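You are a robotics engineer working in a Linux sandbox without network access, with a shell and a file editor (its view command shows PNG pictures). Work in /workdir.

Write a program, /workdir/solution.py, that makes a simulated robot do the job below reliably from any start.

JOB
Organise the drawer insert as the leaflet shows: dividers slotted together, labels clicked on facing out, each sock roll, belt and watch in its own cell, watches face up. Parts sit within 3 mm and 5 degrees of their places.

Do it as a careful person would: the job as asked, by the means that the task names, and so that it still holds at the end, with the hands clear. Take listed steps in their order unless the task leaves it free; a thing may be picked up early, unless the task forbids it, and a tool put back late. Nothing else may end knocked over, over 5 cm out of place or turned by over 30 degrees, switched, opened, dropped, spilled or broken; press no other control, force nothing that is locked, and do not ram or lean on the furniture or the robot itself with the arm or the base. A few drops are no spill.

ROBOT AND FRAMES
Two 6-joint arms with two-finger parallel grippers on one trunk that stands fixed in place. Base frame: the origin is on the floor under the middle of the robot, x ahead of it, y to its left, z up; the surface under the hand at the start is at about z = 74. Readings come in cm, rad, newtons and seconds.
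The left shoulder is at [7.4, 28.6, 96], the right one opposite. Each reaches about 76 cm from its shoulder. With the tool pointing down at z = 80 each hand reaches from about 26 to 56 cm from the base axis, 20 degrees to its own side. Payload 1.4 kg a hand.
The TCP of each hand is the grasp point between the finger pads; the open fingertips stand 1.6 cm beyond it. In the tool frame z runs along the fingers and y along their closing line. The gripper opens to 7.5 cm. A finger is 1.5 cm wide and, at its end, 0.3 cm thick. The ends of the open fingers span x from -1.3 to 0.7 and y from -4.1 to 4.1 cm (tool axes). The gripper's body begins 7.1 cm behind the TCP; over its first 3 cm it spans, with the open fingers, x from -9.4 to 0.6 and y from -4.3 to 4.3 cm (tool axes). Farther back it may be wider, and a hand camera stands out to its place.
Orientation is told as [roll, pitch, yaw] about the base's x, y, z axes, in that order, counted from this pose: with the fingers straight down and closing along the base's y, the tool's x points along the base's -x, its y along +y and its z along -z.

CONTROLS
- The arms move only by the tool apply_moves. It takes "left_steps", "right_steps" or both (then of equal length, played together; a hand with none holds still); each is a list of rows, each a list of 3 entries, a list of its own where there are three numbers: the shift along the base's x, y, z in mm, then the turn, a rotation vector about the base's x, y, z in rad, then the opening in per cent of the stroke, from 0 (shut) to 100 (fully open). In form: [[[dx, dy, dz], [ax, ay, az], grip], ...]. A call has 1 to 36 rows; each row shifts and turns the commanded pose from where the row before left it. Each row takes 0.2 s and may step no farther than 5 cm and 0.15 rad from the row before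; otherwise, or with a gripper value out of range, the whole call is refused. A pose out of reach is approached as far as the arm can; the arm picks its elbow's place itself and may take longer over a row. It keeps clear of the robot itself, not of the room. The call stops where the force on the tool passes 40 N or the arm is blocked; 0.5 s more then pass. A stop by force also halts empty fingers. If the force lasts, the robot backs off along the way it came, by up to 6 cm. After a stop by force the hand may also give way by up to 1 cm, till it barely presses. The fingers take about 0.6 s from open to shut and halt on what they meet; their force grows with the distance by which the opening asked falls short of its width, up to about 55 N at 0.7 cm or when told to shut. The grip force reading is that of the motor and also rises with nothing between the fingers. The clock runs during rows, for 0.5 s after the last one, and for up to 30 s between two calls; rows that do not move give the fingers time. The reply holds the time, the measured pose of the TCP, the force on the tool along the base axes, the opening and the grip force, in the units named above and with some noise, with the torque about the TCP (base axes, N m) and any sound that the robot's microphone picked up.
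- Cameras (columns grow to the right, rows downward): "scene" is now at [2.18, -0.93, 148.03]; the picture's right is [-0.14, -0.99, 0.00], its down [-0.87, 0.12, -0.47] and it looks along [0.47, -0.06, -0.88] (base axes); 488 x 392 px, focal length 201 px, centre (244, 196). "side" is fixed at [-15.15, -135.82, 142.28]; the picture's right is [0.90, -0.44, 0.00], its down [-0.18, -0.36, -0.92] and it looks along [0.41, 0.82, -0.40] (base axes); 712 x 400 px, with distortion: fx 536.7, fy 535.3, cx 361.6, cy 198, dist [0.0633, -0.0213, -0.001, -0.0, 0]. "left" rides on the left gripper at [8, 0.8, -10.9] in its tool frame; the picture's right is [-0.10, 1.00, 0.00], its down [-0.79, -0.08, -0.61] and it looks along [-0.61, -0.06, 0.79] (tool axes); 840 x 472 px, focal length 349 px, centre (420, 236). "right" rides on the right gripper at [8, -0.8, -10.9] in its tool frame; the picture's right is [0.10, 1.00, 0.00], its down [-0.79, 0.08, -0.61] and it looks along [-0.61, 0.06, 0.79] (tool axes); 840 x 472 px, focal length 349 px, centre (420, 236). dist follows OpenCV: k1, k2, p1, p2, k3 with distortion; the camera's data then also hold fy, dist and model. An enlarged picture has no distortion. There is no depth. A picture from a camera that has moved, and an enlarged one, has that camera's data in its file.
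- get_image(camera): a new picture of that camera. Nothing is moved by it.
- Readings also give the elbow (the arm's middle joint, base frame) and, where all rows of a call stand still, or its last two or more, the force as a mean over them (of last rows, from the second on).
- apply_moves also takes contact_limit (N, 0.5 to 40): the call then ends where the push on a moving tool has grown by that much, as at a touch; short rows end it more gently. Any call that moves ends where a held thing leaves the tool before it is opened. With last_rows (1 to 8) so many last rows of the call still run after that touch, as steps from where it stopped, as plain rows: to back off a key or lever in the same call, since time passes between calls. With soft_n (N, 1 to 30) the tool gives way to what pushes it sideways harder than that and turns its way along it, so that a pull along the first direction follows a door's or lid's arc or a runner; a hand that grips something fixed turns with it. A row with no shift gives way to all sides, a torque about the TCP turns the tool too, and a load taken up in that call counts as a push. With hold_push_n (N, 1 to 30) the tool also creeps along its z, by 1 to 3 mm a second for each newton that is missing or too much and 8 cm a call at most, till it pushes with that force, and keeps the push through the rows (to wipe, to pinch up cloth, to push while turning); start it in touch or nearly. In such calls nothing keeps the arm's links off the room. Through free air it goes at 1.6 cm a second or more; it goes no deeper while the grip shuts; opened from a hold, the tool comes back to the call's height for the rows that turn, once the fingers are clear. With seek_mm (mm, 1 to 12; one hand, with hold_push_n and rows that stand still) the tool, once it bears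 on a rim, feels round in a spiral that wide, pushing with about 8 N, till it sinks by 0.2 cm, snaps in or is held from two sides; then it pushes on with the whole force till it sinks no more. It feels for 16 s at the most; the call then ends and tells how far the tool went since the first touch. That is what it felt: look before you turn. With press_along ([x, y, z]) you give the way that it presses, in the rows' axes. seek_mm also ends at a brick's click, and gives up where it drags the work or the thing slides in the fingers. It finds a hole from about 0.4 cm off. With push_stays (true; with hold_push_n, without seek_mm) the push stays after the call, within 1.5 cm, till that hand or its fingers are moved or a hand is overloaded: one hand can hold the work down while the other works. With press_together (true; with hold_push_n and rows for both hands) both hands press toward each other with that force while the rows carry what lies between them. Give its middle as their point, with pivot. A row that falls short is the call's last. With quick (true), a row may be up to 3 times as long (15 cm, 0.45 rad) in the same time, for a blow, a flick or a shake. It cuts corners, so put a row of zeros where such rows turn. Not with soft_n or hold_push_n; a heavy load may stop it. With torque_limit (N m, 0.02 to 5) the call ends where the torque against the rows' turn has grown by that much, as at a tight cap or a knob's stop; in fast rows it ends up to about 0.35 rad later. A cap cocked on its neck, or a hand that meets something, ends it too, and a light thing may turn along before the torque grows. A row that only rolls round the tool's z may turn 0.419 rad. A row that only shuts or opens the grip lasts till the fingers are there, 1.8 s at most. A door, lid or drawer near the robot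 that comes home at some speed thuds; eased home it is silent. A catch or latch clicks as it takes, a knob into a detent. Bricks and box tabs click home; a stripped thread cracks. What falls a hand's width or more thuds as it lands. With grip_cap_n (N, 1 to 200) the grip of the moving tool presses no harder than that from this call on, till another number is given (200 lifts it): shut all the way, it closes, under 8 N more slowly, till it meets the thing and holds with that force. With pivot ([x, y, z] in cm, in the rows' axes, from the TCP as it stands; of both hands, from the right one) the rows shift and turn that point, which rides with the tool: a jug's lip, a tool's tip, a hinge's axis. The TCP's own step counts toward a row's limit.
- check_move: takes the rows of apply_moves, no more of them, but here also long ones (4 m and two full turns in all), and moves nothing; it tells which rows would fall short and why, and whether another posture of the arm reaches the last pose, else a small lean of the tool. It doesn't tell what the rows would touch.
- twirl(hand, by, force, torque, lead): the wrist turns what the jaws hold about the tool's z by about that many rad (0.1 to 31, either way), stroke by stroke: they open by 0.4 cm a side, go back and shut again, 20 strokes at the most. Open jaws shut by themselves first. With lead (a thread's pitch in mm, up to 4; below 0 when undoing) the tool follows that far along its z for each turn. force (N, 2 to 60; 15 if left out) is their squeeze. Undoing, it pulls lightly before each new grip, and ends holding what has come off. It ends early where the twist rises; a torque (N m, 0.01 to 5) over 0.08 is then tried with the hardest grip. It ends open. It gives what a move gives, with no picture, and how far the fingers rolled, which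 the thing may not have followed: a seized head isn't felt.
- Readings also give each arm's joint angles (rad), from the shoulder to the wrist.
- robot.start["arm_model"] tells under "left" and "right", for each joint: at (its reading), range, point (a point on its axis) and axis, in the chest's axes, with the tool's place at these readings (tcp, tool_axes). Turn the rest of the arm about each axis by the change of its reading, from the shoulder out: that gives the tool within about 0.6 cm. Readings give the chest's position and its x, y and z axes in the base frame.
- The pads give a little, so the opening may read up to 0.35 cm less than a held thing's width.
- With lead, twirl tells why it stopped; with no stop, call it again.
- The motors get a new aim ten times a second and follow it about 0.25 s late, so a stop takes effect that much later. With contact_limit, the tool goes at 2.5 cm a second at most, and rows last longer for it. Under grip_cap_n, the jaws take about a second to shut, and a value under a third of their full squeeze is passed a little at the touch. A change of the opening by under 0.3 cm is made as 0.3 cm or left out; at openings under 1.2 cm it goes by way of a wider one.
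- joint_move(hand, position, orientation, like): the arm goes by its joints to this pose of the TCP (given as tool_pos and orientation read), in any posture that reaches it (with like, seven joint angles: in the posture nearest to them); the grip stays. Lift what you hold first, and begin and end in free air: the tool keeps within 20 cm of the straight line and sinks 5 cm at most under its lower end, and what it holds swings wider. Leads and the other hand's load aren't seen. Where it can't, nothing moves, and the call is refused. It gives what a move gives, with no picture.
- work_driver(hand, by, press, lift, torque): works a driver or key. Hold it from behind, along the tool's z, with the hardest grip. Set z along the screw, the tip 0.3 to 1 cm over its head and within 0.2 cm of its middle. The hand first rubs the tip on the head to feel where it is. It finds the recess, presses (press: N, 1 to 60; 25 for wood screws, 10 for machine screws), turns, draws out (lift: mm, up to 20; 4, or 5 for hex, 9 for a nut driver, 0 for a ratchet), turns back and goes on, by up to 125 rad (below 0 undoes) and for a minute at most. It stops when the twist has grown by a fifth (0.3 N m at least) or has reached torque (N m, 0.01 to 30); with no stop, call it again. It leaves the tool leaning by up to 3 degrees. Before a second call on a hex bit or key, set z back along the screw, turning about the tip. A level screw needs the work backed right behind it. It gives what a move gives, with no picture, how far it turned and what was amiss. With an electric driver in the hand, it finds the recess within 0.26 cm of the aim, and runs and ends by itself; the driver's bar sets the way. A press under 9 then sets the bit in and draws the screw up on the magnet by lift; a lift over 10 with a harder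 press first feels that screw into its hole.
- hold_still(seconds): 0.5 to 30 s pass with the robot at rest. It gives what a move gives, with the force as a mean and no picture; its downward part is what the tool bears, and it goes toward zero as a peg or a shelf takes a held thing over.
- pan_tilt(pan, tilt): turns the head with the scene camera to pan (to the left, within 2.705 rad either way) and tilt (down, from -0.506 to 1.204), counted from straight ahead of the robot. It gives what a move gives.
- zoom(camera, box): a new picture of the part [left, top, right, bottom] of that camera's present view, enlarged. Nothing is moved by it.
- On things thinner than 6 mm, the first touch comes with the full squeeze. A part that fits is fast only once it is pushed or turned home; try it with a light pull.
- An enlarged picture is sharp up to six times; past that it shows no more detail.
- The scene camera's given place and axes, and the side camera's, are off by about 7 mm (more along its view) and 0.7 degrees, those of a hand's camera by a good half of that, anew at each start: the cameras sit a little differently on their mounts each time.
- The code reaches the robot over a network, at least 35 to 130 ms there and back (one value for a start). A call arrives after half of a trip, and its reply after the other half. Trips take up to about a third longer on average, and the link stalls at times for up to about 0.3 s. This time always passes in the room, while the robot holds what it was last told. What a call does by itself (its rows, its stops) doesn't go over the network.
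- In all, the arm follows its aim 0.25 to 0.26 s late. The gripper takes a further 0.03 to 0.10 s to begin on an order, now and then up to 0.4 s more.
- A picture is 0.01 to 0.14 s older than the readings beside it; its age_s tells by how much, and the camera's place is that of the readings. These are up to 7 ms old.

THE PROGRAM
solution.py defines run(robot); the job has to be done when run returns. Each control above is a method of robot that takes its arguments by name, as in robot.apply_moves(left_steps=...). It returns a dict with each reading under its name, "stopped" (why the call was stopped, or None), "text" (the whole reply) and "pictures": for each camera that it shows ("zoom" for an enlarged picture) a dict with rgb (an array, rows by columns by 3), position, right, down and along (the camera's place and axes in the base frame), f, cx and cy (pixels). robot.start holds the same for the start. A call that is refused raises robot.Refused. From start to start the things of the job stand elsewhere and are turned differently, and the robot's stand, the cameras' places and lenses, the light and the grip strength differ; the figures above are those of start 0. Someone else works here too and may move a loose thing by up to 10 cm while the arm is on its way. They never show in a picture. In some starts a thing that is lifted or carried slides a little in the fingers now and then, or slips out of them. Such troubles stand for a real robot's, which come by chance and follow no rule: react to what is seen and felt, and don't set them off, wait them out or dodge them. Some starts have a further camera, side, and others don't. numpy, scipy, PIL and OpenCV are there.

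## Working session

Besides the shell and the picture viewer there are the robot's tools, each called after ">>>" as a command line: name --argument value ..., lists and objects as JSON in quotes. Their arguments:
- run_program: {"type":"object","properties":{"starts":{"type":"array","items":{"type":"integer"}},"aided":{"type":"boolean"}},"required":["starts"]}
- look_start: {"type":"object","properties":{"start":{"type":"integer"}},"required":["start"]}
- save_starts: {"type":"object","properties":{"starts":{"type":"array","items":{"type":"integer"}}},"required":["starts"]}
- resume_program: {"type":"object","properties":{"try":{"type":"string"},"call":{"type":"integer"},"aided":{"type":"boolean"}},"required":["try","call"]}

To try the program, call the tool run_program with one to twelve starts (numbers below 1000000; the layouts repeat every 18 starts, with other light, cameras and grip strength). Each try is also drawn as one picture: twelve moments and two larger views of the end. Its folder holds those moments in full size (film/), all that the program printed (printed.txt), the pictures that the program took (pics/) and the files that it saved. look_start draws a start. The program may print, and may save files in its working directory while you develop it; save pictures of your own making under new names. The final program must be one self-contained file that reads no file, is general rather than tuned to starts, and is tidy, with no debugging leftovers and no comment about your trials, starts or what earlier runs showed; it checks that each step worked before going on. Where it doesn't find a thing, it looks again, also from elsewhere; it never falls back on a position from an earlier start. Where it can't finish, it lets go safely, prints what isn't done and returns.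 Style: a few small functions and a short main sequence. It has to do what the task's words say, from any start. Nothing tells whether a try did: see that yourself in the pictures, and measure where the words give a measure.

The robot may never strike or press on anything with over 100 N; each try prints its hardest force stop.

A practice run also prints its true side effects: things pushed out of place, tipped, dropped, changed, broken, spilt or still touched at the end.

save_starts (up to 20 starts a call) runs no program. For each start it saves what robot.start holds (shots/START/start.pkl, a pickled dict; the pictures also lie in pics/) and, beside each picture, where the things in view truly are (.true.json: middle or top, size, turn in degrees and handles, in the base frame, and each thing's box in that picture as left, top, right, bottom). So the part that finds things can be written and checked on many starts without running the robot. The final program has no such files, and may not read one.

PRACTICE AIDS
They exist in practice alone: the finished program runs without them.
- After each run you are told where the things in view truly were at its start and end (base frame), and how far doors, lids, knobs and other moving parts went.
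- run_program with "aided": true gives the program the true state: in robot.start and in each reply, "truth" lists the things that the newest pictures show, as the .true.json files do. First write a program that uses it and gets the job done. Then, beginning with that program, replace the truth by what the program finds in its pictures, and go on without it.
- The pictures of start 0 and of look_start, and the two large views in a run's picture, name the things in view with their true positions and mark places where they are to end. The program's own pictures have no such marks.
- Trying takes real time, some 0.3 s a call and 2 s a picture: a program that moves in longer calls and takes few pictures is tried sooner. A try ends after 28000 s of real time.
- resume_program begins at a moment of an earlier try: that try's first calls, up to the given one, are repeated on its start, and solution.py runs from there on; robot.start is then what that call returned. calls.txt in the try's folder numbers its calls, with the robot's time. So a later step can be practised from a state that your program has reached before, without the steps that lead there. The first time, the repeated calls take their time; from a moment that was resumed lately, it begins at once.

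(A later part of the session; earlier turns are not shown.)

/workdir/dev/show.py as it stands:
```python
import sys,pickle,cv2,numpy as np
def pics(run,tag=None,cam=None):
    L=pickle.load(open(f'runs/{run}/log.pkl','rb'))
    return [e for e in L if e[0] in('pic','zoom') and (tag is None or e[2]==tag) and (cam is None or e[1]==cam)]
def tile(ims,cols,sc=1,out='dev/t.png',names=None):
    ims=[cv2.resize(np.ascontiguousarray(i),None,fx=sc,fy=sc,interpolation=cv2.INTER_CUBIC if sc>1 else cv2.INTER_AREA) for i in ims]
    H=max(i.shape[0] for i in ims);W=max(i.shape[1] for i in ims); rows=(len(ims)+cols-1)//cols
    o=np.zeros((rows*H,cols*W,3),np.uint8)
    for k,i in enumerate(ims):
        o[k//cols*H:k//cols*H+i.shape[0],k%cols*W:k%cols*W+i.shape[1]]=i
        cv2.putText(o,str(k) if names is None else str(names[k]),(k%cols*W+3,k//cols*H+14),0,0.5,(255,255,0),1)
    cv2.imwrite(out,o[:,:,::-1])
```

```bash
cd /workdir; cat src/c_vision.py src/d_arm.py
```

```text
# ---------------------------------------------------------------- fitting models to pictures

class View:
    """A picture and the pose of its camera (x right, y down, z along the view)."""

    def __init__(self, picture, T):
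        self.T, self.f = T, picture['f']
        self.centre = np.array([picture['cx'], picture['cy']]) - 0.5
        self.image = cv2.GaussianBlur(picture['rgb'].astype(np.float32), (0, 0), 0.7)
        self.size = np.array(self.image.shape[1::-1])
        self.cover = []

    def pixel(self, points):
        q = (points - self.T[:3, 3]) @ self.T[:3, :3]
        return self.centre + self.f * q[..., :2] / np.maximum(q[..., 2:], 0.01)

    def ray(self, uv):
        return np.insert((uv - self.centre) / self.f, 2, 1, axis=-1) @ self.T[:3, :3].T

    def on_level(self, uv, z):
        ray = self.ray(uv)
        return self.T[:3, 3] + ray * (z - self.T[2, 3]) / ray[..., 2:]

    def shows(self, uv, margin=3):
        return ((uv > margin) & (uv < self.size - 1 - margin)).all(-1)


def camera_pose(picture):
    axes = np.column_stack([picture['right'], picture['down'], picture['along']])
    return frame(Rotation.from_matrix(axes).as_matrix(), picture['position'])


def sample(image, uv):
    """The image's values at an array of pixel positions."""
    flat = uv.reshape(-1, 2).astype(np.float32)
    grid = np.resize(flat, (len(flat) // 1024 + 1, 1024, 2))
    out = cv2.remap(image, grid, None, cv2.INTER_LINEAR, borderMode=cv2.BORDER_REPLICATE)
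    return out.reshape(grid.size // 2, -1)[:len(flat)].reshape(uv.shape[:-1] + image.shape[2:])


def cast(view, things, uv):
    """For each pixel the depth, the expected log colour and the index of the thing it shows."""
    depth, colour, index = np.full(len(uv), np.inf), np.zeros((len(uv), 3)), np.full(len(uv), -1)
    rays = view.ray(uv)
    for i, thing in enumerate(things + view.cover):
        eye = apply(inv(thing.T), view.T[:3, 3]).astype(np.float32)
        local = (rays @ thing.T[:3, :3]).T.astype(np.float32)
        for faces, (corners, paint) in zip(thing.shape.faces, thing.shape.solids):
            outline = view.pixel(apply(thing.T, corners))
            low, high = outline.min(0), outline.max(0)
            if (high < 0).any() or (low > view.size).any():
                continue
            k = np.flatnonzero((uv[:, 0] >= low[0]) & (uv[:, 0] <= high[0])
                               & (uv[:, 1] >= low[1]) & (uv[:, 1] <= high[1]))
            slope = faces[:, :3] @ local[:, k] + 1e-12
            t = -(faces[:, :3] @ eye + faces[:, 3])[:, None] / slope
            entry = np.where(slope < 0, t, -np.inf)
            near = entry.max(0)
            hit = (near > 0) & (near < np.where(slope > 0, t, np.inf).min(0)) & (near < depth[k])
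            up = faces[entry[:, hit].argmax(0), :3] @ thing.T[2, :3]
            k = k[hit]
            depth[k], index[k] = near[hit], i
            colour[k] = np.outer(0.58 + 0.42 * np.maximum(up, -0.3), paint)
    return depth, np.log(colour + 12), index


def expected_edges(view, movers, others, most=900):
    """Visible edge points of the movers, with their normals in the picture and their contrasts."""
    points = np.vstack([apply(t.T, t.shape.points) for t in movers])
    dirs = np.vstack([t.shape.dirs @ t.T[:3, :3].T for t in movers])
    keep = np.flatnonzero(view.shows(view.pixel(points)))
    keep = RNG.permutation(keep)[:4 * most]
    depth = (points[keep] - view.T[:3, 3]) @ view.T[:3, 2]
    keep = keep[cast(view, movers + others, view.pixel(points[keep]))[0] > depth - 0.04]
    points, uv = points[keep], view.pixel(points[keep])
    along = view.pixel(points + 0.01 * dirs[keep]) - uv
    normal = along[:, ::-1] * [1, -1] / (norm(along)[:, None] + 1e-9)
    _, colour, index = cast(view, movers + others, np.vstack([uv + 1.2 * normal, uv - 1.2 * normal]))
    contrast = colour[:len(uv)] - colour[len(uv):]
    keep = np.flatnonzero((norm(contrast) > 0.3) & (index.reshape(2, -1).min(0) >= 0))[:most]
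    return points[keep], normal[keep], contrast[keep] / norm(contrast[keep])[:, None]


def measure_edges(view, points, normal, contrast, reach):
    """Where the picture has such an edge within reach pixels of each point, and how clearly."""
    uv, steps = view.pixel(points), np.arange(-reach - 1.5, reach + 1.6, 0.5)
    line = uv[:, None] + steps[:, None] * normal[:, None]
    side = normal[:, None, ::-1] * [1, -1]
    profile = sum(sample(view.image, line + s * side) for s in (-1.3, 0, 1.3)) / 3
    level = cv2.blur(profile, (9, 1)) if len(uv) else profile
    slope = ((profile[:, 2:] - profile[:, :-2]) / (level.mean(1, keepdims=True) + 12)
             * contrast[:, None]).sum(2)
    peak = (slope[:, 1:-1] >= slope[:, :-2]) & (slope[:, 1:-1] > slope[:, 2:])
    score = peak * np.sqrt(slope[:, 1:-1].clip(0, 0.5)) * np.exp(-(steps[2:-2] / reach) ** 2)
    i, k = np.arange(len(uv)), score.argmax(1) + 1
    a, b, c = slope[i, k - 1], slope[i, k], slope[i, k + 1]
    offset = steps[k + 1] + 0.25 * np.clip((a - c) / np.minimum(a - 2 * b + c, -1e-6), -1, 1)
    return uv + offset[:, None] * normal, np.clip((b - 0.025) / 0.07, 0, 1) * (score.max(1) > 0)


def pixel_rates(view, points, normal, centre):
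    """How fast each point moves along its normal in the picture as its thing is nudged."""
    q = (points - view.T[:3, 3]) @ view.T[:3, :3]
    g = np.c_[normal, -(normal * q[:, :2]).sum(1) / q[:, 2]] * view.f / q[:, 2:]
    g = g @ view.T[:3, :3].T
    return np.c_[g, np.cross(points - centre, g)]


def fit(views, movers, others, doubt, centre=None):
    """Moves things as one body, within the doubt, till their edges meet those in the pictures.

    Returns the share of the expected edges that were found, and the information on the pose.
    """
    start = [t.T for t in movers]
    centre = start[0][:3, 3] if centre is None else centre
    x, share, info = np.zeros(6), 0.0, np.zeros((6, 6))
    for stage in (2.5, 1.2, 0.5, 0.0):
        seen = []
        for view in views:
            points, normal, contrast = expected_edges(view, movers, others)
            if len(points) > 5:
                blur = np.median(norm(pixel_rates(view, points, normal, centre) @ doubt))
                reach = round(np.clip(stage * blur, 2, 2 + 4 * stage))
                seen.append((view, apply(start[0] @ inv(movers[0].T), points), normal, reach,
                             *measure_edges(view, points, normal, contrast, reach)))
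        if not seen:
            break
        for _ in range(4):
            move = nudge(np.eye(4), doubt @ x, centre)
            info, pull, found = np.zeros((6, 6)), np.zeros(6), []
            for view, points, normal, reach, edge, clear in seen:
                points = apply(move, points)
                miss = ((edge - view.pixel(points)) * normal).sum(1)
                J = pixel_rates(view, points, normal, apply(move, centre))
                w = clear / (1 + (miss / (0.3 * reach)) ** 2) * min(1, 60 / len(miss)) / 0.4 ** 2
                info, pull = info + (J.T * w) @ J, pull + J.T @ (w * miss)
                found.append(clear * (abs(miss) < 1.2))
            x += np.linalg.solve(doubt.T @ info @ doubt + np.eye(6), doubt.T @ pull - x)
        share = np.concatenate(found).mean()
        for thing, T in zip(movers, start):
            thing.T = nudge(T, doubt @ x, centre)
    return share, info


def anneal(score, size, count=500, rounds=8):
    """The vector, of about unit spread, with the best score; score rates many at once."""
    X = RNG.normal(size=(4 * count, size))
    for k in range(rounds):
        best = X[np.argsort(0.0015 * (X ** 2).sum(1) - score(X))[:count // 20]]
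        a, b, c = best[RNG.integers(len(best), size=(3, count))]
        X = np.vstack([best, a + 0.5 * (b - c) + RNG.normal(size=a.shape) * 0.3 * 0.65 ** k])
    return best[0]


def match(view, movers, others, doubt, centre):
    """Moves things as one body, from far off, till their edges lie near those in the picture."""
    for flank, part in ((9, 1.0), (4, 0.3)):
        points, normal, contrast = expected_edges(view, movers, others, 300)
        if len(points) < 20:
            return
        image = np.log(cv2.GaussianBlur(view.image, (0, 0), flank / 2) + 12)

        def score(X):
            x = X @ doubt.T * part
            R = Rotation.from_rotvec(x[:, 3:]).as_matrix().transpose(0, 2, 1)
            uv = view.pixel((points - centre) @ R + centre + x[:, None, :3])
            step = sample(image, uv + flank / 2 * normal) - sample(image, uv - flank / 2 * normal)
            return np.tanh(np.einsum('ijk,jk->ij', step, contrast) / 0.4).mean(1)

        x = doubt @ anneal(score, 6) * part
        for thing in movers:
            thing.T = nudge(thing.T, x, centre)


def search(view, movers, others, doubt, centre, enough=0.75, tries=4):
    """Like fit, for things that may be far from where they are thought to be."""
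    start, results = [t.T for t in movers], []
    while len(results) < tries and not any(r[0] > enough for r in results):
        for thing, T in zip(movers, start):
            thing.T = T
        match(view, movers, others, doubt, centre)
        results.append((*fit([view], movers, others, doubt, centre), [t.T for t in movers]))
    share, info, poses = max(results, key=lambda r: r[0])
    for thing, T in zip(movers, poses):
        thing.T = T
    return share, info


# ---------------------------------------------------------------- the arms

DOWN = np.diag([-1.0, 1, -1])
UPPER_ARM, FOREARM, WRIST, HAND = 26.4, np.array([24.5, 0, 6]), 7.4, np.array([-4.4, 0, -16.63])
JOINT_LOW = np.array([-2.4, -1.2, 0.45, -1.46, -1.45, -1.97])
JOINT_HIGH = np.array([2.4, 1.9, 2.9, 1.46, 1.45, 1.97])


def hand_pose(p, yaw=0.0, pitch=0.0, roll=0.0):
    """A pose of the hand; it points down at first, and a pitch leans it the way it faces."""
    return frame(rz(yaw) @ ry(-pitch) @ rx(roll) @ DOWN, p)


def chain(q):
    """The pose of the hand from the arm's foot, and a point on and the axis of each joint."""
    turned = rz(q[0])
    shoulder = 2 * turned[:, 0]
    elbow = shoulder + UPPER_ARM * (turned @ ry(q[1]))[:, 2]
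    wrist = elbow + turned @ ry(q[1] + q[2] - np.pi / 2) @ FOREARM
    pitched = turned @ ry(q[1] + q[2] + q[3] - np.pi)
    knuckle = wrist - WRIST * pitched[:, 2]
    R = pitched @ rx(q[4]) @ rz(q[5])
    return (frame(R @ DOWN, knuckle + R @ HAND),
            np.array([0 * elbow, shoulder, elbow, wrist, knuckle, knuckle]),
            np.array([turned[:, 2], *[turned[:, 1]] * 3, pitched[:, 0], R[:, 2]]))


def angles_for(T):
    """The joint angles for a pose of the hand from the arm's foot; NaN where it is too far."""
    R = T[:3, :3] @ DOWN
    knuckle = T[:3, 3] - R @ HAND
    turn = np.arctan2(knuckle[1], knuckle[0])
    M = rz(-turn) @ R
    pitch = np.arctan2(M[0, 2], M[2, 2])
    r = np.hypot(*knuckle[:2]) - 2 + WRIST * np.sin(pitch)
    z = knuckle[2] + WRIST * np.cos(pitch)
    length = np.hypot(FOREARM[0], FOREARM[2])
    cos = (r * r + z * z - UPPER_ARM ** 2 - length ** 2) / (2 * UPPER_ARM * length)
    bend = np.arccos(cos) if abs(cos) <= 1 else np.nan
    shoulder = np.arctan2(r, z) - np.arctan2(length * np.sin(bend), UPPER_ARM + length * cos)
    elbow = bend + np.arctan2(FOREARM[2], FOREARM[0])
    return np.array([turn, shoulder, elbow, np.pi + pitch - shoulder - elbow,
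                     -np.arcsin(np.clip(M[1, 2], -1, 1)), np.arctan2(M[1, 0], M[1, 1])])


def weight_torques(q):
    """About what each joint bears of the arm's own weight (N m)."""
    T, points, axes = chain(q)
    middles = np.vstack([(points[:-1] + points[1:]) / 2, apply(T, [-3.5, 0, -9])])
    masses = np.triu(np.tile([0, 1.4, 1.0, 0.4, 0.4, 0.9], (6, 1)))
    lever = masses @ middles - masses.sum(1)[:, None] * points
    return 0.098 * (lever[:, 0] * axes[:, 1] - lever[:, 1] * axes[:, 0])


class Calibration:
    """Learns, picture by picture, where a hand and its camera truly are for the angles read."""
    SIGMA = np.r_[[2.5 * DEG] * 6,                       # zero of each joint
                  [1.5] * 3, [1.5 * DEG] * 3,            # foot of the arm
                  [0.1] * 3, [0.45 * DEG] * 3,           # length of the hand, turn of its camera
                  np.array([0, .1, .1, .5, .5, .5]) * DEG + 1e-6,    # sag under weight
                  [0.12 * DEG] * 6]                      # play, by the way a joint last moved
    NOISE = spread(0.03, 0.08)

    def __init__(self, foot, mount):
        self.foot, self.mount = foot, mount
        self.x, self.cov, self.sightings = np.zeros(30), np.eye(30), []

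    def hand(self, q, play, x=None):
        p = self.SIGMA * (self.x if x is None else x)
        true = q + p[:6] + p[18:24] * weight_torques(q) + p[24:] * play
        return nudge(self.foot, p[6:12]) @ chain(true)[0] @ shift(*p[12:15])

    def angles(self, T, play=0.0):
        p = self.SIGMA * self.x
        q = angles_for(inv(nudge(self.foot, p[6:12])) @ T @ shift(*-p[12:15])) - p[:6]
        return q - p[18:24] * weight_torques(q) - p[24:] * play

    def camera(self, q, play, x=None):
        x = self.x if x is None else x
        turn = nudge(np.eye(4), np.r_[0, 0, 0, (self.SIGMA * x)[15:18]])
        return self.hand(q, play, x) @ turn @ self.mount

    def rates(self, q, play):
        T = self.camera(q, play)
        return np.array([gap(T, self.camera(q, play, self.x + d)) for d in np.eye(30) / 50]).T * 50

    def doubt(self, rates):
        return np.linalg.cholesky(rates @ self.cov @ rates.T + self.NOISE @ self.NOISE.T)

    def learn(self, q, play, rates, camera, info):
        info = np.linalg.solve(np.eye(6) + info @ self.NOISE @ self.NOISE.T, info)
        self.sightings.append((q, play, rates, camera, info))
        for stage in range(3):
            total, pull = np.eye(30), -self.x
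            for q, play, rates, camera, info in self.sightings:
                miss = gap(self.camera(q, play), camera)
                weight = info / (1 + (miss @ info @ miss / 25 if stage else 0))
                total, pull = total + rates.T @ weight @ rates, pull + rates.T @ weight @ miss
            self.cov = np.linalg.inv(total)
            self.x = self.x + self.cov @ pull


def read_pose(reading, side):
    """The pose of a hand in the robot's base frame, as its motors tell it."""
    R = Rotation.from_euler('xyz', reading[side + '_orientation']).as_matrix()
    return frame(R @ DOWN, reading[side + '_tool_pos'])


FEET = {'left': shift(6, 30, 96), 'right': shift(6, -30, 96)}


def find_mount(picture, reading, side):
    """Where a hand's camera sits on it, from the outline of the fingers in its picture."""
    view = View(picture, inv(read_pose(reading, side)) @ camera_pose(picture))
    *parts, palm = hand_parts(np.eye(4), reading[side + '_width'])
    parts, view.cover = [Thing(BACKDROP)] + parts, [palm]
    share, _ = search(view, parts, [], spread(0.5, 0.2), np.zeros(3), 0.9)
    return inv(parts[0].T) @ view.T, share
```

```bash
cd /workdir; cat dev/lib.py dev/cal8.py dev/scn.py dev/models0.py
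```

```text
import sys,pickle,glob,json,time,os
os.chdir('/workdir'); sys.path.insert(0,'/workdir/dev')
for _f in sorted(glob.glob('/workdir/src/[a-y]_*.py')): exec(compile(open(_f).read(),_f,'exec'))
from show import pics,tile
from scipy.optimize import least_squares
np.set_printoptions(precision=2,suppress=True,linewidth=170)
def load_pic(path):
    p=json.load(open(path+'.json')); p['rgb']=cv2.imread(path+'.png')[:,:,::-1].copy(); return p
def overlay(view,movers,others=[],sc=1,col=(255,0,0),im=None,gamma=0.75):
    if im is None: im=cv2.resize((255*(view.image/255)**gamma).astype(np.uint8),None,fx=sc,fy=sc,interpolation=cv2.INTER_CUBIC)
    P=expected_edges(view,movers,others,3000)[0]
    for u in (view.pixel(P)+0.5)*sc-0.5: cv2.circle(im,tuple(int(x) for x in np.round(u*16)),11,col,-1,cv2.LINE_AA,4)
    return im
def render(view,things,k=2):
    W,H=view.size//k; uv=np.stack(np.meshgrid(np.arange(W),np.arange(H)),-1).reshape(-1,2)*float(k)
    return (np.exp(cast(view,things,uv)[1])-12).clip(0,255).reshape(H,W,3).astype(np.uint8)
def history(L,h):
    """play state at each logged picture"""
    play=np.zeros(6); q0=None; out={}
    for e in L:
        if e[0]=='move' and e[1]==h:
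            q=angles_for(inv(FEET[h])@read_pose(e[3],h))
            if q0 is not None: play=np.clip(play+(q-q0)/(0.15*DEG),-1,1)
            q0=q
        elif e[0] in('pic','zoom'): out[id(e)]=play
    return out
def observe(cal,e,h,play,kit,learn=True):
    q=angles_for(inv(FEET[h])@read_pose(e[4],h)); T=cal.camera(q,play); v=View(e[3],T); v.cover=hand_parts(T@inv(cal.mount),e[4][h+'_width'])
    rates=cal.rates(q,play); doubt=cal.doubt(rates); K_=[Thing(kit)]; c=T[:3,3]
    blur=norm(pixel_rates(v,apply(T,[[0,0,28.]]*2),np.eye(2),c)@doubt).max()
    sh,info=search(v,K_,[],doubt*1.3,c) if blur>3 else fit([v],K_,[],doubt*1.5,c)
    X=inv(K_[0].T); v.T=X@T
    for t in v.cover: t.T=X@t.T
    err=apply(v.T@inv(cal.mount),[0,0,0])-apply(T@inv(cal.mount),[0,0,0])
    if learn and sh>0.6: cal.learn(q,play,rates,v.T,info)
    return v,sh,blur,err
def kit_things(): return [Thing(KIT)]+[Thing(LONG if y<26 else SHORT,shift(2,y,2)) for y in RACK_Y]
def survey(s):
    d=glob.glob(f'runs/00[45]_start{s}')[0]; return [load_pic(f'{d}/pics/{n}') for n in ('005_scene','006_zoom','007_zoom','008_zoom','009_zoom','010_zoom')]
def truth(s):
    seen={}
    for f in glob.glob(f'shots/{s}/pics/*.true.json'):
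        for t in json.load(open(f))['things']: seen[(t['name'],tuple(t['centre']))]=t
    ins=[t for t in seen.values() if t['name']=='drawer insert'][0]; W=frame(rz((ins['yaw']+90)*DEG),ins['centre'][:2]+[74.8])
    return W,[(t['name'],apply(inv(W),t['centre']),t['yaw']-ins['yaw']-90,t['tilt']) for t in seen.values()]
K=dict(mx0=-14.,mx1=19.,my0=-44.,my1=44.,inset=0.15,sx=2.,sdx=10.,st=0.45,sy0=39.,sy1=43.6,sh=3.,bl=11.,bs=8.5,bw=1.,b0=0.25,b1=0.85,bh=1.,
       r0=0.25,r1=0.6,rd=0.6,rh=4.8,rc=0.5,rt=0.05,p0=2.3,p1=2.7,p2=2.7,ph=0.4,rim=6.,floor=0.8,ox=13.,ix=12.,oy=16.,iy=15.,nw=0.25,nd=2.,nc=0.3,ry=20.5,rdy=3.8,dh=4.)
def kit_shape(k):
    k=type('K',(),k); S=[(box((-17.5,24),(-54,54),(-0.81,-0.8)),WOOD),(box((k.mx0,k.mx1),(k.my0,k.my1),(-0.8,-0.02)),WOOD),(box((k.mx0+k.inset,k.mx1-k.inset),(k.my0+k.inset,k.my1-k.inset),(-0.1,0)),MAT)]
    S+=[(box((-12.5,12.5),(-15.5,15.5),(0,k.floor)),FELT)]
    for s in (-1,1):
        S+=[(box((s*k.ix,s*k.ox),(-k.oy,k.oy),(0,k.rim)),WHITE),(box((-k.ox,k.ox),(s*k.iy,s*k.oy),(0,k.rim)),WHITE)]
        for t in (-1,1):
            rib=lambda c:[(c+t*k.r0,k.floor),(c+t*k.r1,k.floor),(c+t*k.r1,k.rh),(c+t*(k.r1-k.rt),k.rh),(c+t*k.r0,k.rh-k.rc)]
            S+=[(prism(rib(y),(s*k.ix,s*(k.ix-k.rd)),0),WHITE) for y in (-7.5,0,7.5)]+[(prism(rib(x),(s*k.iy,s*(k.iy-k.rd)),1),WHITE) for x in (-4,4)]
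            for i in range(5):
                y=k.ry+k.rdy*i; x=2+s*(k.bl if i<2 else k.bs); S.append((box((x-k.bw,x+k.bw),(y+t*k.b0,y+t*k.b1),(0,k.bh)),BEECH))
        S+=[(prism([(y+s*k.p0,k.rim),(y+s*k.p1,k.rim),(y+s*k.p2,k.rim+k.ph)],(-k.ox,-k.ix),0),WHITE) for y in (7.5,-3.75,-11.25)]
    S+=[(box((k.sx+i*k.sdx-k.st,k.sx+i*k.sdx+k.st),(k.sy0,k.sy1),(0,k.sh)),BEECH) for i in (-1,0,1)]
    for i in range(5):
        L=14.95 if i<2 else 11.95; y=k.ry+k.rdy*i; S.append((box((2-L,2+L),(y-.2,y+.2),(0,k.dh)),WALNUT if i<2 else BEECH))
    return Shape(S)
SURROUND=Shape([(box((-17,22),(-48,48),(-2,8)),WOOD)])
TABLE=Thing(Shape([(box((-17.5,50),(-60,60),(-3,-0.8)),WOOD)],100))
G=dict(xa=0.3,za=1.3,xb=-0.95,zb=1.6,t0=0.22,zk=-1.4,tk=0.65,xk=-3.1,tb=2.3,zc=-5.4,xc=-7.,ti=0.25,xt=0.3)
def finger_shape(g):
    g=type('G',(),g); ti=lambda z:g.ti*(1.4-z)/7
    ring=lambda z,x0,x1,t:[(x,y,z) for x in (x0,x1) for y in (ti(z),t)]
    tip=[(x,y,z) for x,z in ((g.xa,g.za),(g.xb,g.zb)) for y in (0,g.t0)]
    a,b,c=ring(g.zk,g.xk,g.xt,g.tk),ring(g.zc,g.xc,g.xt,g.tb),ring(-6.6,-9.4,g.xt,g.tb)
    return Shape([(np.array(p),BLACK) for p in (tip+a,a+b,b+c)],0.25)
BODY=Shape([(box((-9.4,0.9),(-4.8,4.8),(-8.6,-6.4)),BLACK)])
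def gripper(T,w,F):
    m=Shape([(c*[1,-1,1],p) for c,p in F.solids],0.25)
    return [Thing(F,T@shift(0,w/2,0)),Thing(m,T@shift(0,-w/2,0)),Thing(BODY,T)]
def fit_dims(build,k,names,views,others=[],reaches=(6,4,3,2),sig=0.3,nuis=spread(0.02,0.05),verbose=True):
    """build(k) -> list over views of lists of things"""
    from scipy.spatial import cKDTree
    k=dict(k); n=len(names)
    for reach in reaches:
        base=build(k); pert=[build({**k,a:k[a]+1e-3}) for a in names]; H=np.eye(n)/sig**2; g=np.zeros(n); res=[]
        allp=lambda ts:np.vstack([apply(t.T,t.shape.points) for t in ts])
        for i,v in enumerate(views):
            P,N,C=expected_edges(v,base[i],others,2500)
            if len(P)<6: continue
            e,cl=measure_edges(v,P,N,C,reach); r=((e-v.pixel(P))*N).sum(1); R=pixel_rates(v,P,N,v.T[:3,3])
            J=[]
            for p in pert:
                Q=allp(p[i]); d=Q[cKDTree(Q).query(P)[1]]-P; d[norm(d)>0.01]=0; J.append((R[:,:3]*d).sum(1)/1e-3)
            J=np.array(J).T; w=cl/(1+(r/(0.4*reach))**2)*0.2/0.4**2; Jn=R@nuis
            Hn=np.linalg.inv((Jn.T*w)@Jn+np.eye(6)); B=(J.T*w)@Jn
            H+=(J.T*w)@J-B@Hn@B.T; g+=J.T@(w*r)-B@Hn@(Jn.T@(w*r)); res.append(abs(r[cl>.5]))
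        d=np.linalg.solve(H,g)
        for a,x in zip(names,d): k[a]+=x
    if verbose: print('med',np.median(np.concatenate(res)).round(2),', '.join('%s=%.2f(%.2f)'%(a,k[a],s) for a,s in zip(names,np.sqrt(np.diag(np.linalg.inv(H))))))
    return k
def tool_view(p,r,h): return View(p,inv(read_pose(r,h))@camera_pose(p))
```

```bash
cd /workdir; cat dev/base0.py dev/kin.py; cat dev/show.py; ls runs; ls shots/0 shots/0/pics; python -c "
import json
print(json.dumps(json.load(open('shots/0/pics/000_scene.true.json')))[:3500])"
```

```text
import numpy as np, pickle, cv2, time
from scipy.spatial.transform import Rotation as Rot
np.set_printoptions(precision=3,suppress=True,linewidth=170)
DOWN=np.diag([-1.,1,-1])
def pose(r,h):
    T=np.eye(4); T[:3,:3]=Rot.from_euler('xyz',r[h+'_orientation']).as_matrix()@DOWN; T[:3,3]=r[h+'_tool_pos']; return T
def mk(p,yaw=0,pitch=0,roll=0):
    T=np.eye(4); T[:3,:3]=Rot.from_euler('xyz',np.radians([roll,pitch,yaw])).as_matrix()@DOWN; T[:3,3]=p; return T
def rows(A,B,grip,step=3.,turn=0.12):
    d=B[:3,3]-A[:3,3]; w=Rot.from_matrix(B[:3,:3]@A[:3,:3].T).as_rotvec()
    n=int(max(1,np.ceil(np.linalg.norm(d)/step),np.ceil(np.linalg.norm(w)/turn)))
    return [[list(map(float,d*10/n)),list(map(float,w/n)),grip]]*n
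def proj(p,X):
    d=np.array(X)-p['position']; z=d@p['along']
    return p['cx']+p['f']*(d@p['right'])/z, p['cy']+p['f']*(d@p['down'])/z
def zoom_at(robot,cam,p,X,k):
    u,v=proj(p,X); H,W=p['rgb'].shape[:2]; w,h=W/k/2,H/k/2
    u=np.clip(u,w,W-w); v=np.clip(v,h,H-h)
    r=robot.zoom(camera=cam,box=[float(u-w),float(v-h),float(u+w),float(v+h)]); return r
def show(r,h,tag=''):
    print(tag,'t',r['time'],'p',r[h+'_tool_pos'],'o',r[h+'_orientation'],'F',r[h+'_wrist_force'],'w',r[h+'_width'],'q',r[h+'_joint angles'],r['stopped'] or '',[v for k,v in r.items() if 'reach' in k] or '')
SIDE={'left':30.,'right':-30.}
QLO=np.array([-2.5,-1.5,0.3,-1.5,-1.5,-2.03]); QHI=np.array([2.5,2.0,3.0,1.51,1.5,2.03])
def rx(a): c,s=np.cos(a),np.sin(a); return np.array([[1,0,0],[0,c,-s],[0,s,c]])
def ry(a): c,s=np.cos(a),np.sin(a); return np.array([[c,0,s],[0,1,0],[-s,0,c]])
def rz(a): c,s=np.cos(a),np.sin(a); return np.array([[c,-s,0],[s,c,0],[0,0,1]])
def frame(R,p):
    T=np.eye(4); T[:3,:3]=R; T[:3,3]=p; return T
def inv(T): return frame(T[:3,:3].T,-T[:3,:3].T@T[:3,3])
def chain(h,q):
    R=rz(q[0]); p=np.array([6,SIDE[h],96.]); pts=[p]; axs=[np.array([0,0,1.])]
    p=p+R@[2,0,0]; pts.append(p); axs.append(R[:,1])
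    R=R@ry(q[1]); p=p+R@[0,0,26.4]; pts.append(p); axs.append(R[:,1])
    R=R@ry(q[2]-np.pi/2); p=p+R@[24.5,0,6.0]; pts.append(p); axs.append(R[:,1])
    R=R@ry(q[3]-np.pi/2); p=p+R@[0,0,-7.4]; pts.append(p); axs.append(R[:,0])
    R=R@rx(q[4]); pts.append(p); axs.append(R[:,2])
    R=R@rz(q[5]); p=p+R@[-4.4,0,-16.63]
    return frame(R@DOWN,p),np.array(pts),np.array(axs)
def fk(h,q): return chain(h,q)[0]
def ik(h,T,check=True):
    R=T[:3,:3]@DOWN; w=T[:3,3]-R@[-4.4,0,-16.63]-[6,SIDE[h],96.]
    q0=np.arctan2(w[1],w[0]); M=rz(-q0)@R
    th=np.arctan2(M[0,2],M[2,2]); a=-np.arcsin(np.clip(M[1,2],-1,1)); b=np.arctan2(M[1,0],M[1,1])
    r=np.hypot(w[0],w[1])-2+7.4*np.sin(th); z=w[2]+7.4*np.cos(th)
    l1,l2=26.4,np.hypot(24.5,6.); c=(r*r+z*z-l1*l1-l2*l2)/(2*l1*l2)
    if abs(c)>1: return None
    e=np.arccos(c); q1=np.arctan2(r,z)-np.arctan2(l2*np.sin(e),l1+l2*np.cos(e)); q2=e+np.arctan2(6.,24.5)
    q=np.array([q0,q1,q2,np.pi+th-q1-q2,a,b])
    return q if not check or (np.all(q>=QLO) and np.all(q<=QHI)) else None
def readq(r,h):
    q=np.array(r[h+'_joint angles'])[[0,1,3,4,5,6]]; q[4]-=np.pi/2
    return q*([-1,1,1,1,1,1] if h=='left' else [1,1,1,1,-1,-1])
def step(A,B,grip):
    return [list(map(float,(B[:3,3]-A[:3,3])*10)),list(map(float,Rot.from_matrix(B[:3,:3]@A[:3,:3].T).as_rotvec())),float(grip)]
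class Rig:
    def __init__(s,robot):
        s.robot=robot; s.r=robot.start; s.cmd={h:pose(s.r,h) for h in SIDE}; s.grip={h:100 for h in SIDE}; s.log=[]
    def play(s,h,Ts,**kw):
        for i in range(0,len(Ts),36):
            rows=[]
            for T in Ts[i:i+36]: rows.append(step(s.cmd[h],T,s.grip[h])); s.cmd[h]=T
            s.r=s.robot.apply_moves(**{h+'_steps':rows},**kw)
            s.log.append(('move',h,s.cmd[h].copy(),{k:v for k,v in s.r.items() if k!='pictures'}))
            if s.r['stopped'] or any('reach' in k for k in s.r): print('STOP',s.r['stopped'],[v for k,v in s.r.items() if 'reach' in k])
    def go(s,h,T,**kw):
        a=ik(h,s.cmd[h],False); b=ik(h,T)
        if b is None: print('no ik',h,T[:3,3]); return False
        n=1
        while True:
            Ts=[fk(h,a+(b-a)*k/n) for k in range(n+1)]
            st=[step(A,B,0) for A,B in zip(Ts,Ts[1:])]
            if max(np.linalg.norm(x[0]) for x in st)<35 and max(np.linalg.norm(x[1]) for x in st)<0.13: break
            n+=1
        s.play(h,Ts[1:]+[Ts[-1]]*2,**kw); return True
    def pic(s,cam,tag=''):
        p=s.robot.get_image(camera=cam)['pictures'][cam]; s.log.append(('pic',cam,tag,p,{k:v for k,v in s.r.items() if k!='pictures'},dict(s.cmd))); return p
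    def zoom(s,cam,p,X,k,tag=''):
        z=zoom_at(s.robot,cam,p,X,k)['pictures']['zoom']; s.log.append(('zoom',cam,tag,z,{k:v for k,v in s.r.items() if k!='pictures'},dict(s.cmd))); return z
    def park(s,h):
        g=1 if h=='left' else -1
        s.go(h,mk([13,55*g,100],70*g))
    def save(s): pickle.dump(s.log,open('log.pkl','wb'))
import sys,pickle,cv2,numpy as np
def pics(run,tag=None,cam=None):
    L=pickle.load(open(f'runs/{run}/log.pkl','rb'))
    return [e for e in L if e[0] in('pic','zoom') and (tag is None or e[2]==tag) and (cam is None or e[1]==cam)]
def tile(ims,cols,sc=1,out='dev/t.png',names=None):
    ims=[cv2.resize(np.ascontiguousarray(i),None,fx=sc,fy=sc,interpolation=cv2.INTER_CUBIC if sc>1 else cv2.INTER_AREA) for i in ims]
    H=max(i.shape[0] for i in ims);W=max(i.shape[1] for i in ims); rows=(len(ims)+cols-1)//cols
    o=np.zeros((rows*H,cols*W,3),np.uint8)
    for k,i in enumerate(ims):
        o[k//cols*H:k//cols*H+i.shape[0],k%cols*W:k%cols*W+i.shape[1]]=i
        cv2.putText(o,str(k) if names is None else str(names[k]),(k%cols*W+3,k//cols*H+14),0,0.5,(255,255,0),1)
    cv2.imwrite(out,o[:,:,::-1])
002_start5
003_start5
004_start0
004_start1
004_start2
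004_start3
004_start4
004_start5
004_start6
004_start7
004_start8
005_start10
005_start11
005_start12
005_start13
005_start14
005_start15
005_start16
005_start17
005_start9
006_start8
007_start8
008_start8
009_start8
010_start8
011_start8
shots/0:
pics
start.pkl

shots/0/pics:
000_left.json
000_left.png
000_left.true.json
000_right.json
000_right.png
000_right.true.json
000_scene.json
000_scene.png
000_scene.true.json
000_side.json
000_side.png
000_side.true.json
{"time_s": 0.0, "things": [{"name": "drawer insert", "centre": [35.5, -4.0, 78.0], "size": [32.0, 26.0, 6.4], "yaw": -90.0, "tilt": 0, "foot_top_z": [74.8, 81.2], "box": [196, 170, 289, 247]}, {"name": "long divider", "centre": [37.5, 16.5, 76.8], "size": [29.9, 0.4, 4.0], "yaw": 0.0, "tilt": 0, "foot_top_z": [74.8, 78.8], "box": [184, 202, 188, 248]}, {"name": "long divider", "centre": [37.5, 20.3, 76.8], "size": [29.9, 0.4, 4.0], "yaw": 0.0, "tilt": 0, "foot_top_z": [74.8, 78.8], "box": [173, 176, 179, 250]}, {"name": "short divider", "centre": [37.5, 24.1, 76.8], "size": [23.9, 0.4, 4.0], "yaw": 0.0, "tilt": 0, "foot_top_z": [74.8, 78.8], "box": [162, 183, 170, 243]}, {"name": "short divider", "centre": [37.5, 27.9, 76.8], "size": [23.9, 0.4, 4.0], "yaw": 0.0, "tilt": 0, "foot_top_z": [74.8, 78.8], "box": [151, 184, 161, 244]}, {"name": "short divider", "centre": [37.5, 31.7, 76.8], "size": [23.9, 0.4, 4.0], "yaw": 0.0, "tilt": 0, "foot_top_z": [74.8, 78.8], "box": [140, 185, 152, 245]}, {"name": "sock roll", "centre": [41.9, -26.0, 77.2], "size": [5.6, 4.9, 4.7], "yaw": -96.0, "tilt": 0, "foot_top_z": [74.8, 79.5], "box": [283, 180, 298, 193]}, {"name": "sock roll", "centre": [24.5, -34.8, 77.2], "size": [5.6, 4.9, 4.7], "yaw": -90.0, "tilt": 0, "foot_top_z": [74.8, 79.5], "box": [315, 216, 335, 231]}, {"name":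 "sock roll", "centre": [41.9, -43.6, 77.2], "size": [5.6, 4.9, 4.8], "yaw": -84.0, "tilt": 0, "foot_top_z": [74.8, 79.6], "box": [323, 175, 341, 189]}, {"name": "sock roll", "centre": [33.2, -26.0, 77.2], "size": [5.6, 4.9, 4.8], "yaw": -96.0, "tilt": 0, "foot_top_z": [74.8, 79.6], "box": [287, 199, 304, 212]}, {"name": "sock roll", "centre": [50.6, -30.6, 77.2], "size": [5.6, 4.9, 4.7], "yaw": 127.0, "tilt": 0, "foot_top_z": [74.8, 79.5], "box": [288, 160, 304, 177]}, {"name": "sock roll", "centre": [33.8, -45.8, 77.2], "size": [5.6, 4.9, 4.7], "yaw": -98.0, "tilt": 0, "foot_top_z": [74.8, 79.5], "box": [334, 192, 354, 205]}, {"name": "coiled belt", "centre": [50.6, -43.6, 76.3], "size": [5.7, 5.7, 3.0], "yaw": -90.0, "tilt": 0, "foot_top_z": [74.8, 77.8], "box": [319, 160, 332, 173]}, {"name": "coiled belt", "centre": [24.5, -26.0, 76.3], "size": [5.7, 5.7, 3.0], "yaw": 20.0, "tilt": 0, "foot_top_z": [74.8, 77.8], "box": [293, 220, 309, 236]}, {"name": "coiled belt", "centre": [33.2, -34.8, 76.3], "size": [5.7, 5.7, 3.0], "yaw": 130.0, "tilt": 0, "foot_top_z": [74.8, 77.8], "box": [309, 196, 325, 212]}, {"name": "padded watch", "centre": [53.0, -53.6, 76.2], "size": [5.2, 4.4, 4.4], "yaw": 159.0, "tilt": 0, "foot_top_z": [74.0, 78.4]}]}
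```

View /workdir/start0/pics/000_scene.png

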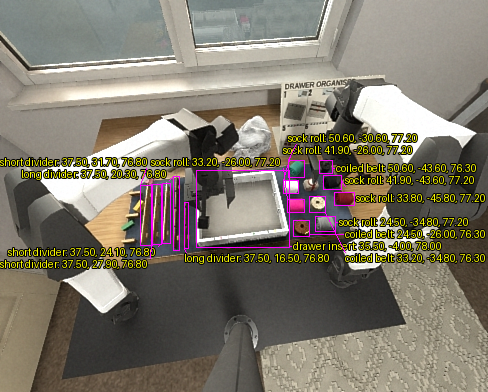

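```bash
cd /workdir; ls runs/006_start8/pics | head -50; ls runs/007_start8/pics | head -80; python -c "
exec(open('dev/lib.py').read())
for r in ('002_start5','003_start5','006_start8','007_start8'):
    try: print(r,[(e[0],e[1],e[2]) for e in pics(r)])
    except Exception as x: print(r,x)
Z=pickle.load(open('dev/z8.pkl','rb')); print([(z[0],z[1].f) for z in Z])
"
```

```text
000_left.json
000_left.png
000_right.json
000_right.png
000_scene.json
000_scene.png
000_side.json
000_side.png
005_scene.json
005_scene.png
006_zoom.json
006_zoom.png
007_zoom.json
007_zoom.png
008_zoom.json
008_zoom.png
009_zoom.json
009_zoom.png
010_zoom.json
010_zoom.png
011_zoom.json
011_zoom.png
012_zoom.json
012_zoom.png
016_left.json
016_left.png
018_left.json
018_left.png
021_left.json
021_left.png
023_left.json
023_left.png
026_left.json
026_left.png
028_left.json
028_left.png
031_left.json
031_left.png
033_left.json
033_left.png
036_left.json
036_left.png
038_left.json
038_left.png
040_left.json
040_left.png
043_left.json
043_left.png
045_left.json
045_left.png
000_left.json
000_left.png
000_right.json
000_right.png
000_scene.json
000_scene.png
000_side.json
000_side.png
005_left.json
005_left.png
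006_zoom.json
006_zoom.png
008_left.json
008_left.png
011_left.json
011_left.png
013_left.json
013_left.png
015_left.json
015_left.png
016_zoom.json
016_zoom.png
019_left.json
019_left.png
020_zoom.json
020_zoom.png
091_scene.json
091_scene.png
092_zoom.json
092_zoom.png
094_scene.json
094_scene.png
095_zoom.json
095_zoom.png
097_scene.json
097_scene.png
098_zoom.json
098_zoom.png
106_right.json
106_right.png
107_left.json
107_left.png
109_right.json
109_right.png
110_left.json
110_left.png
116_right.json
116_right.png
117_left.json
117_left.png
118_scene.json
118_scene.png
119_zoom.json
119_zoom.png
126_left.json
126_left.png
127_zoom.json
127_zoom.png
130_left.json
130_left.png
131_zoom.json
131_zoom.png
133_left.json
133_left.png
134_zoom.json
134_zoom.png
137_left.json
137_left.png
138_zoom.json
138_zoom.png
140_left.json
140_left.png
141_zoom.json
141_zoom.png
143_left.json
143_left.png
144_zoom.json
144_zoom.png
147_left.json
147_left.png
002_start5 [Errno 2] No such file or directory: 'runs/002_start5/log.pkl'
003_start5 [Errno 2] No such file or directory: 'runs/003_start5/log.pkl'
006_start8 [('pic', 'scene', ''), ('zoom', 'scene', 'insert'), ('zoom', 'scene', ''), ('zoom', 'scene', ''), ('zoom', 'scene', ''), ('zoom', 'scene', ''), ('zoom', 'scene', ''), ('zoom', 'scene', ''), ('pic', 'left', 'cal'), ('pic', 'left', 'cal'), ('pic', 'left', 'cal'), ('pic', 'left', 'cal'), ('pic', 'left', 'cal'), ('pic', 'left', 'cal'), ('pic', 'left', 'cal'), ('pic', 'left', 'cal'), ('pic', 'left', 'cal'), ('pic', 'left', 'cal'), ('pic', 'left', 'cal'), ('pic', 'left', 'cal'), ('pic', 'left', 'cal'), ('pic', 'left', 'cal'), ('pic', 'left', 'cal'), ('pic', 'left', 'cal'), ('pic', 'left', 'lab'), ('pic', 'left', 'lab'), ('pic', 'left', 'lab'), ('pic', 'left', 'lab'), ('pic', 'left',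 'lab'), ('pic', 'left', 'lab'), ('pic', 'left', 'lab'), ('pic', 'left', 'rib'), ('pic', 'left', 'rib'), ('pic', 'left', 'rib'), ('pic', 'left', 'rib'), ('pic', 'right', 'cal'), ('pic', 'right', 'cal'), ('pic', 'right', 'cal'), ('pic', 'right', 'cal'), ('pic', 'right', 'cal'), ('pic', 'right', 'cal'), ('pic', 'right', 'cal'), ('pic', 'right', 'cal'), ('pic', 'right', 'cal'), ('pic', 'right', 'cal'), ('pic', 'right', 'cal'), ('pic', 'right', 'cal'), ('pic', 'right', 'cal'), ('pic', 'right', 'cal'), ('pic', 'right', 'cal'), ('pic', 'right', 'cal')]
007_start8 [('pic', 'left', 'fing'), ('zoom', 'left', 'fingz'), ('pic', 'left', 'fing'), ('pic', 'left', 'fing'), ('pic', 'left', 'fing'), ('pic', 'left', 'fing'), ('zoom', 'left', 'fingz'), ('pic', 'left', 'fing'), ('zoom', 'left', 'fingz'), ('pic', 'scene', 'body'), ('zoom', 'scene', 'body'), ('pic', 'scene', 'body'), ('zoom', 'scene', 'body'), ('pic', 'scene', 'body'), ('zoom', 'scene', 'body'), ('pic', 'right', 'ho'), ('pic', 'left', 'ho'), ('pic', 'right', 'ho'), ('pic', 'left', 'ho'), ('pic', 'right', 'ho'), ('pic', 'left', 'ho'), ('pic', 'scene', 'ho'), ('zoom', 'scene', 'ho'), ('pic', 'left', 'lab'), ('zoom', 'left', 'labz'), ('pic', 'left', 'lab'), ('zoom', 'left', 'labz'), ('pic', 'left', 'lab'), ('zoom', 'left', 'labz'), ('pic', 'left', 'lab'), ('zoom', 'left', 'labz'), ('pic', 'left', 'lab'), ('zoom', 'left', 'labz'), ('pic', 'left', 'lab'), ('zoom', 'left', 'labz'), ('pic', 'left', 'lab'), ('zoom', 'left', 'labz'), ('pic', 'left', 'lab'), ('zoom', 'left', 'labz'), ('pic', 'left', 'lab'), ('zoom', 'left', 'labz'), ('pic', 'left', 'rib'), ('zoom', 'left', 'ribz'), ('pic', 'left', 'rib'), ('zoom', 'left', 'ribz'), ('pic', 'left', 'rib'), ('zoom', 'left', 'ribz'), ('pic', 'left', 'rib'), ('zoom', 'left', 'ribz'), ('pic',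 'left', 'rib'), ('zoom', 'left', 'ribz'), ('pic', 'left', 'rib'), ('zoom', 'left', 'ribz')]
[('labz', 872.2), ('labz', 872.2), ('labz', 872.2), ('labz', 872.2), ('labz', 872.2), ('labz', 872.2), ('labz', 872.2), ('labz', 872.2), ('labz', 872.2), ('ribz', 872.2), ('ribz', 872.2), ('ribz', 872.2), ('ribz', 872.2), ('ribz', 872.2), ('ribz', 872.2)]
```

View /workdir/runs/004_start0/pics/011_zoom.png

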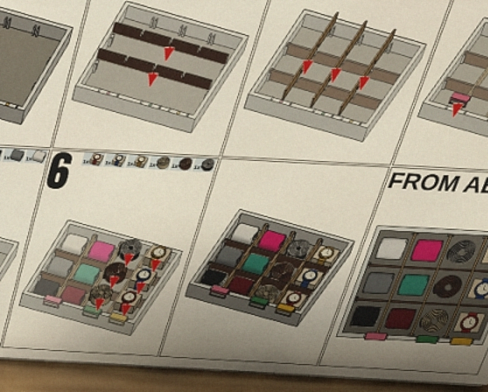

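```bash
cd /workdir; python -c "
exec(open('dev/lib.py').read())
Z=pickle.load(open('dev/z8.pkl','rb'))
ims=[(255*(z[1].image/255)**0.7).astype(np.uint8) for z in Z if z[0]=='labz']
tile(ims,3,0.7)
for z in Z[:9]: print(z[1].T[:3,3], z[1].T[:3,2])
"; ls runs/002_start5/pics runs/003_start5/pics
```

```text
[-10.66  41.16  20.  ] [ 0.59 -0.07 -0.81]
[-5.93 32.71 19.67] [ 0.23  0.51 -0.83]
[-5.59 49.01 18.43] [ 0.16 -0.61 -0.77]
[-9.02 50.28 14.43] [ 0.63 -0.62 -0.45]
[ 0.89 40.45 19.62] [ 0.6  -0.07 -0.8 ]
[-2.24 43.88 14.35] [ 0.79 -0.36 -0.5 ]
[ 7.57 52.73 14.54] [ 0.12 -0.89 -0.44]
[12.53 44.01 13.86] [ 0.6  -0.59 -0.54]
[21.52 43.01 17.32] [-0.04 -0.63 -0.78]
runs/002_start5/pics:
000_left.json
000_left.png
000_right.json
000_right.png
000_scene.json
000_scene.png
000_side.json
000_side.png
003_scene.json
003_scene.png
004_zoom.json
004_zoom.png
006_scene.json
006_scene.png
007_zoom.json
007_zoom.png
008_zoom.json
008_zoom.png
009_zoom.json
009_zoom.png

runs/003_start5/pics:
000_left.json
000_left.png
000_right.json
000_right.png
000_scene.json
000_scene.png
000_side.json
000_side.png
035_right.json
035_right.png
036_zoom.json
036_zoom.png
037_zoom.json
037_zoom.png
038_zoom.json
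038_zoom.png
042_scene.json
042_scene.png
043_zoom.json
043_zoom.png
044_zoom.json
044_zoom.png
045_zoom.json
045_zoom.png
046_zoom.json
046_zoom.png
```

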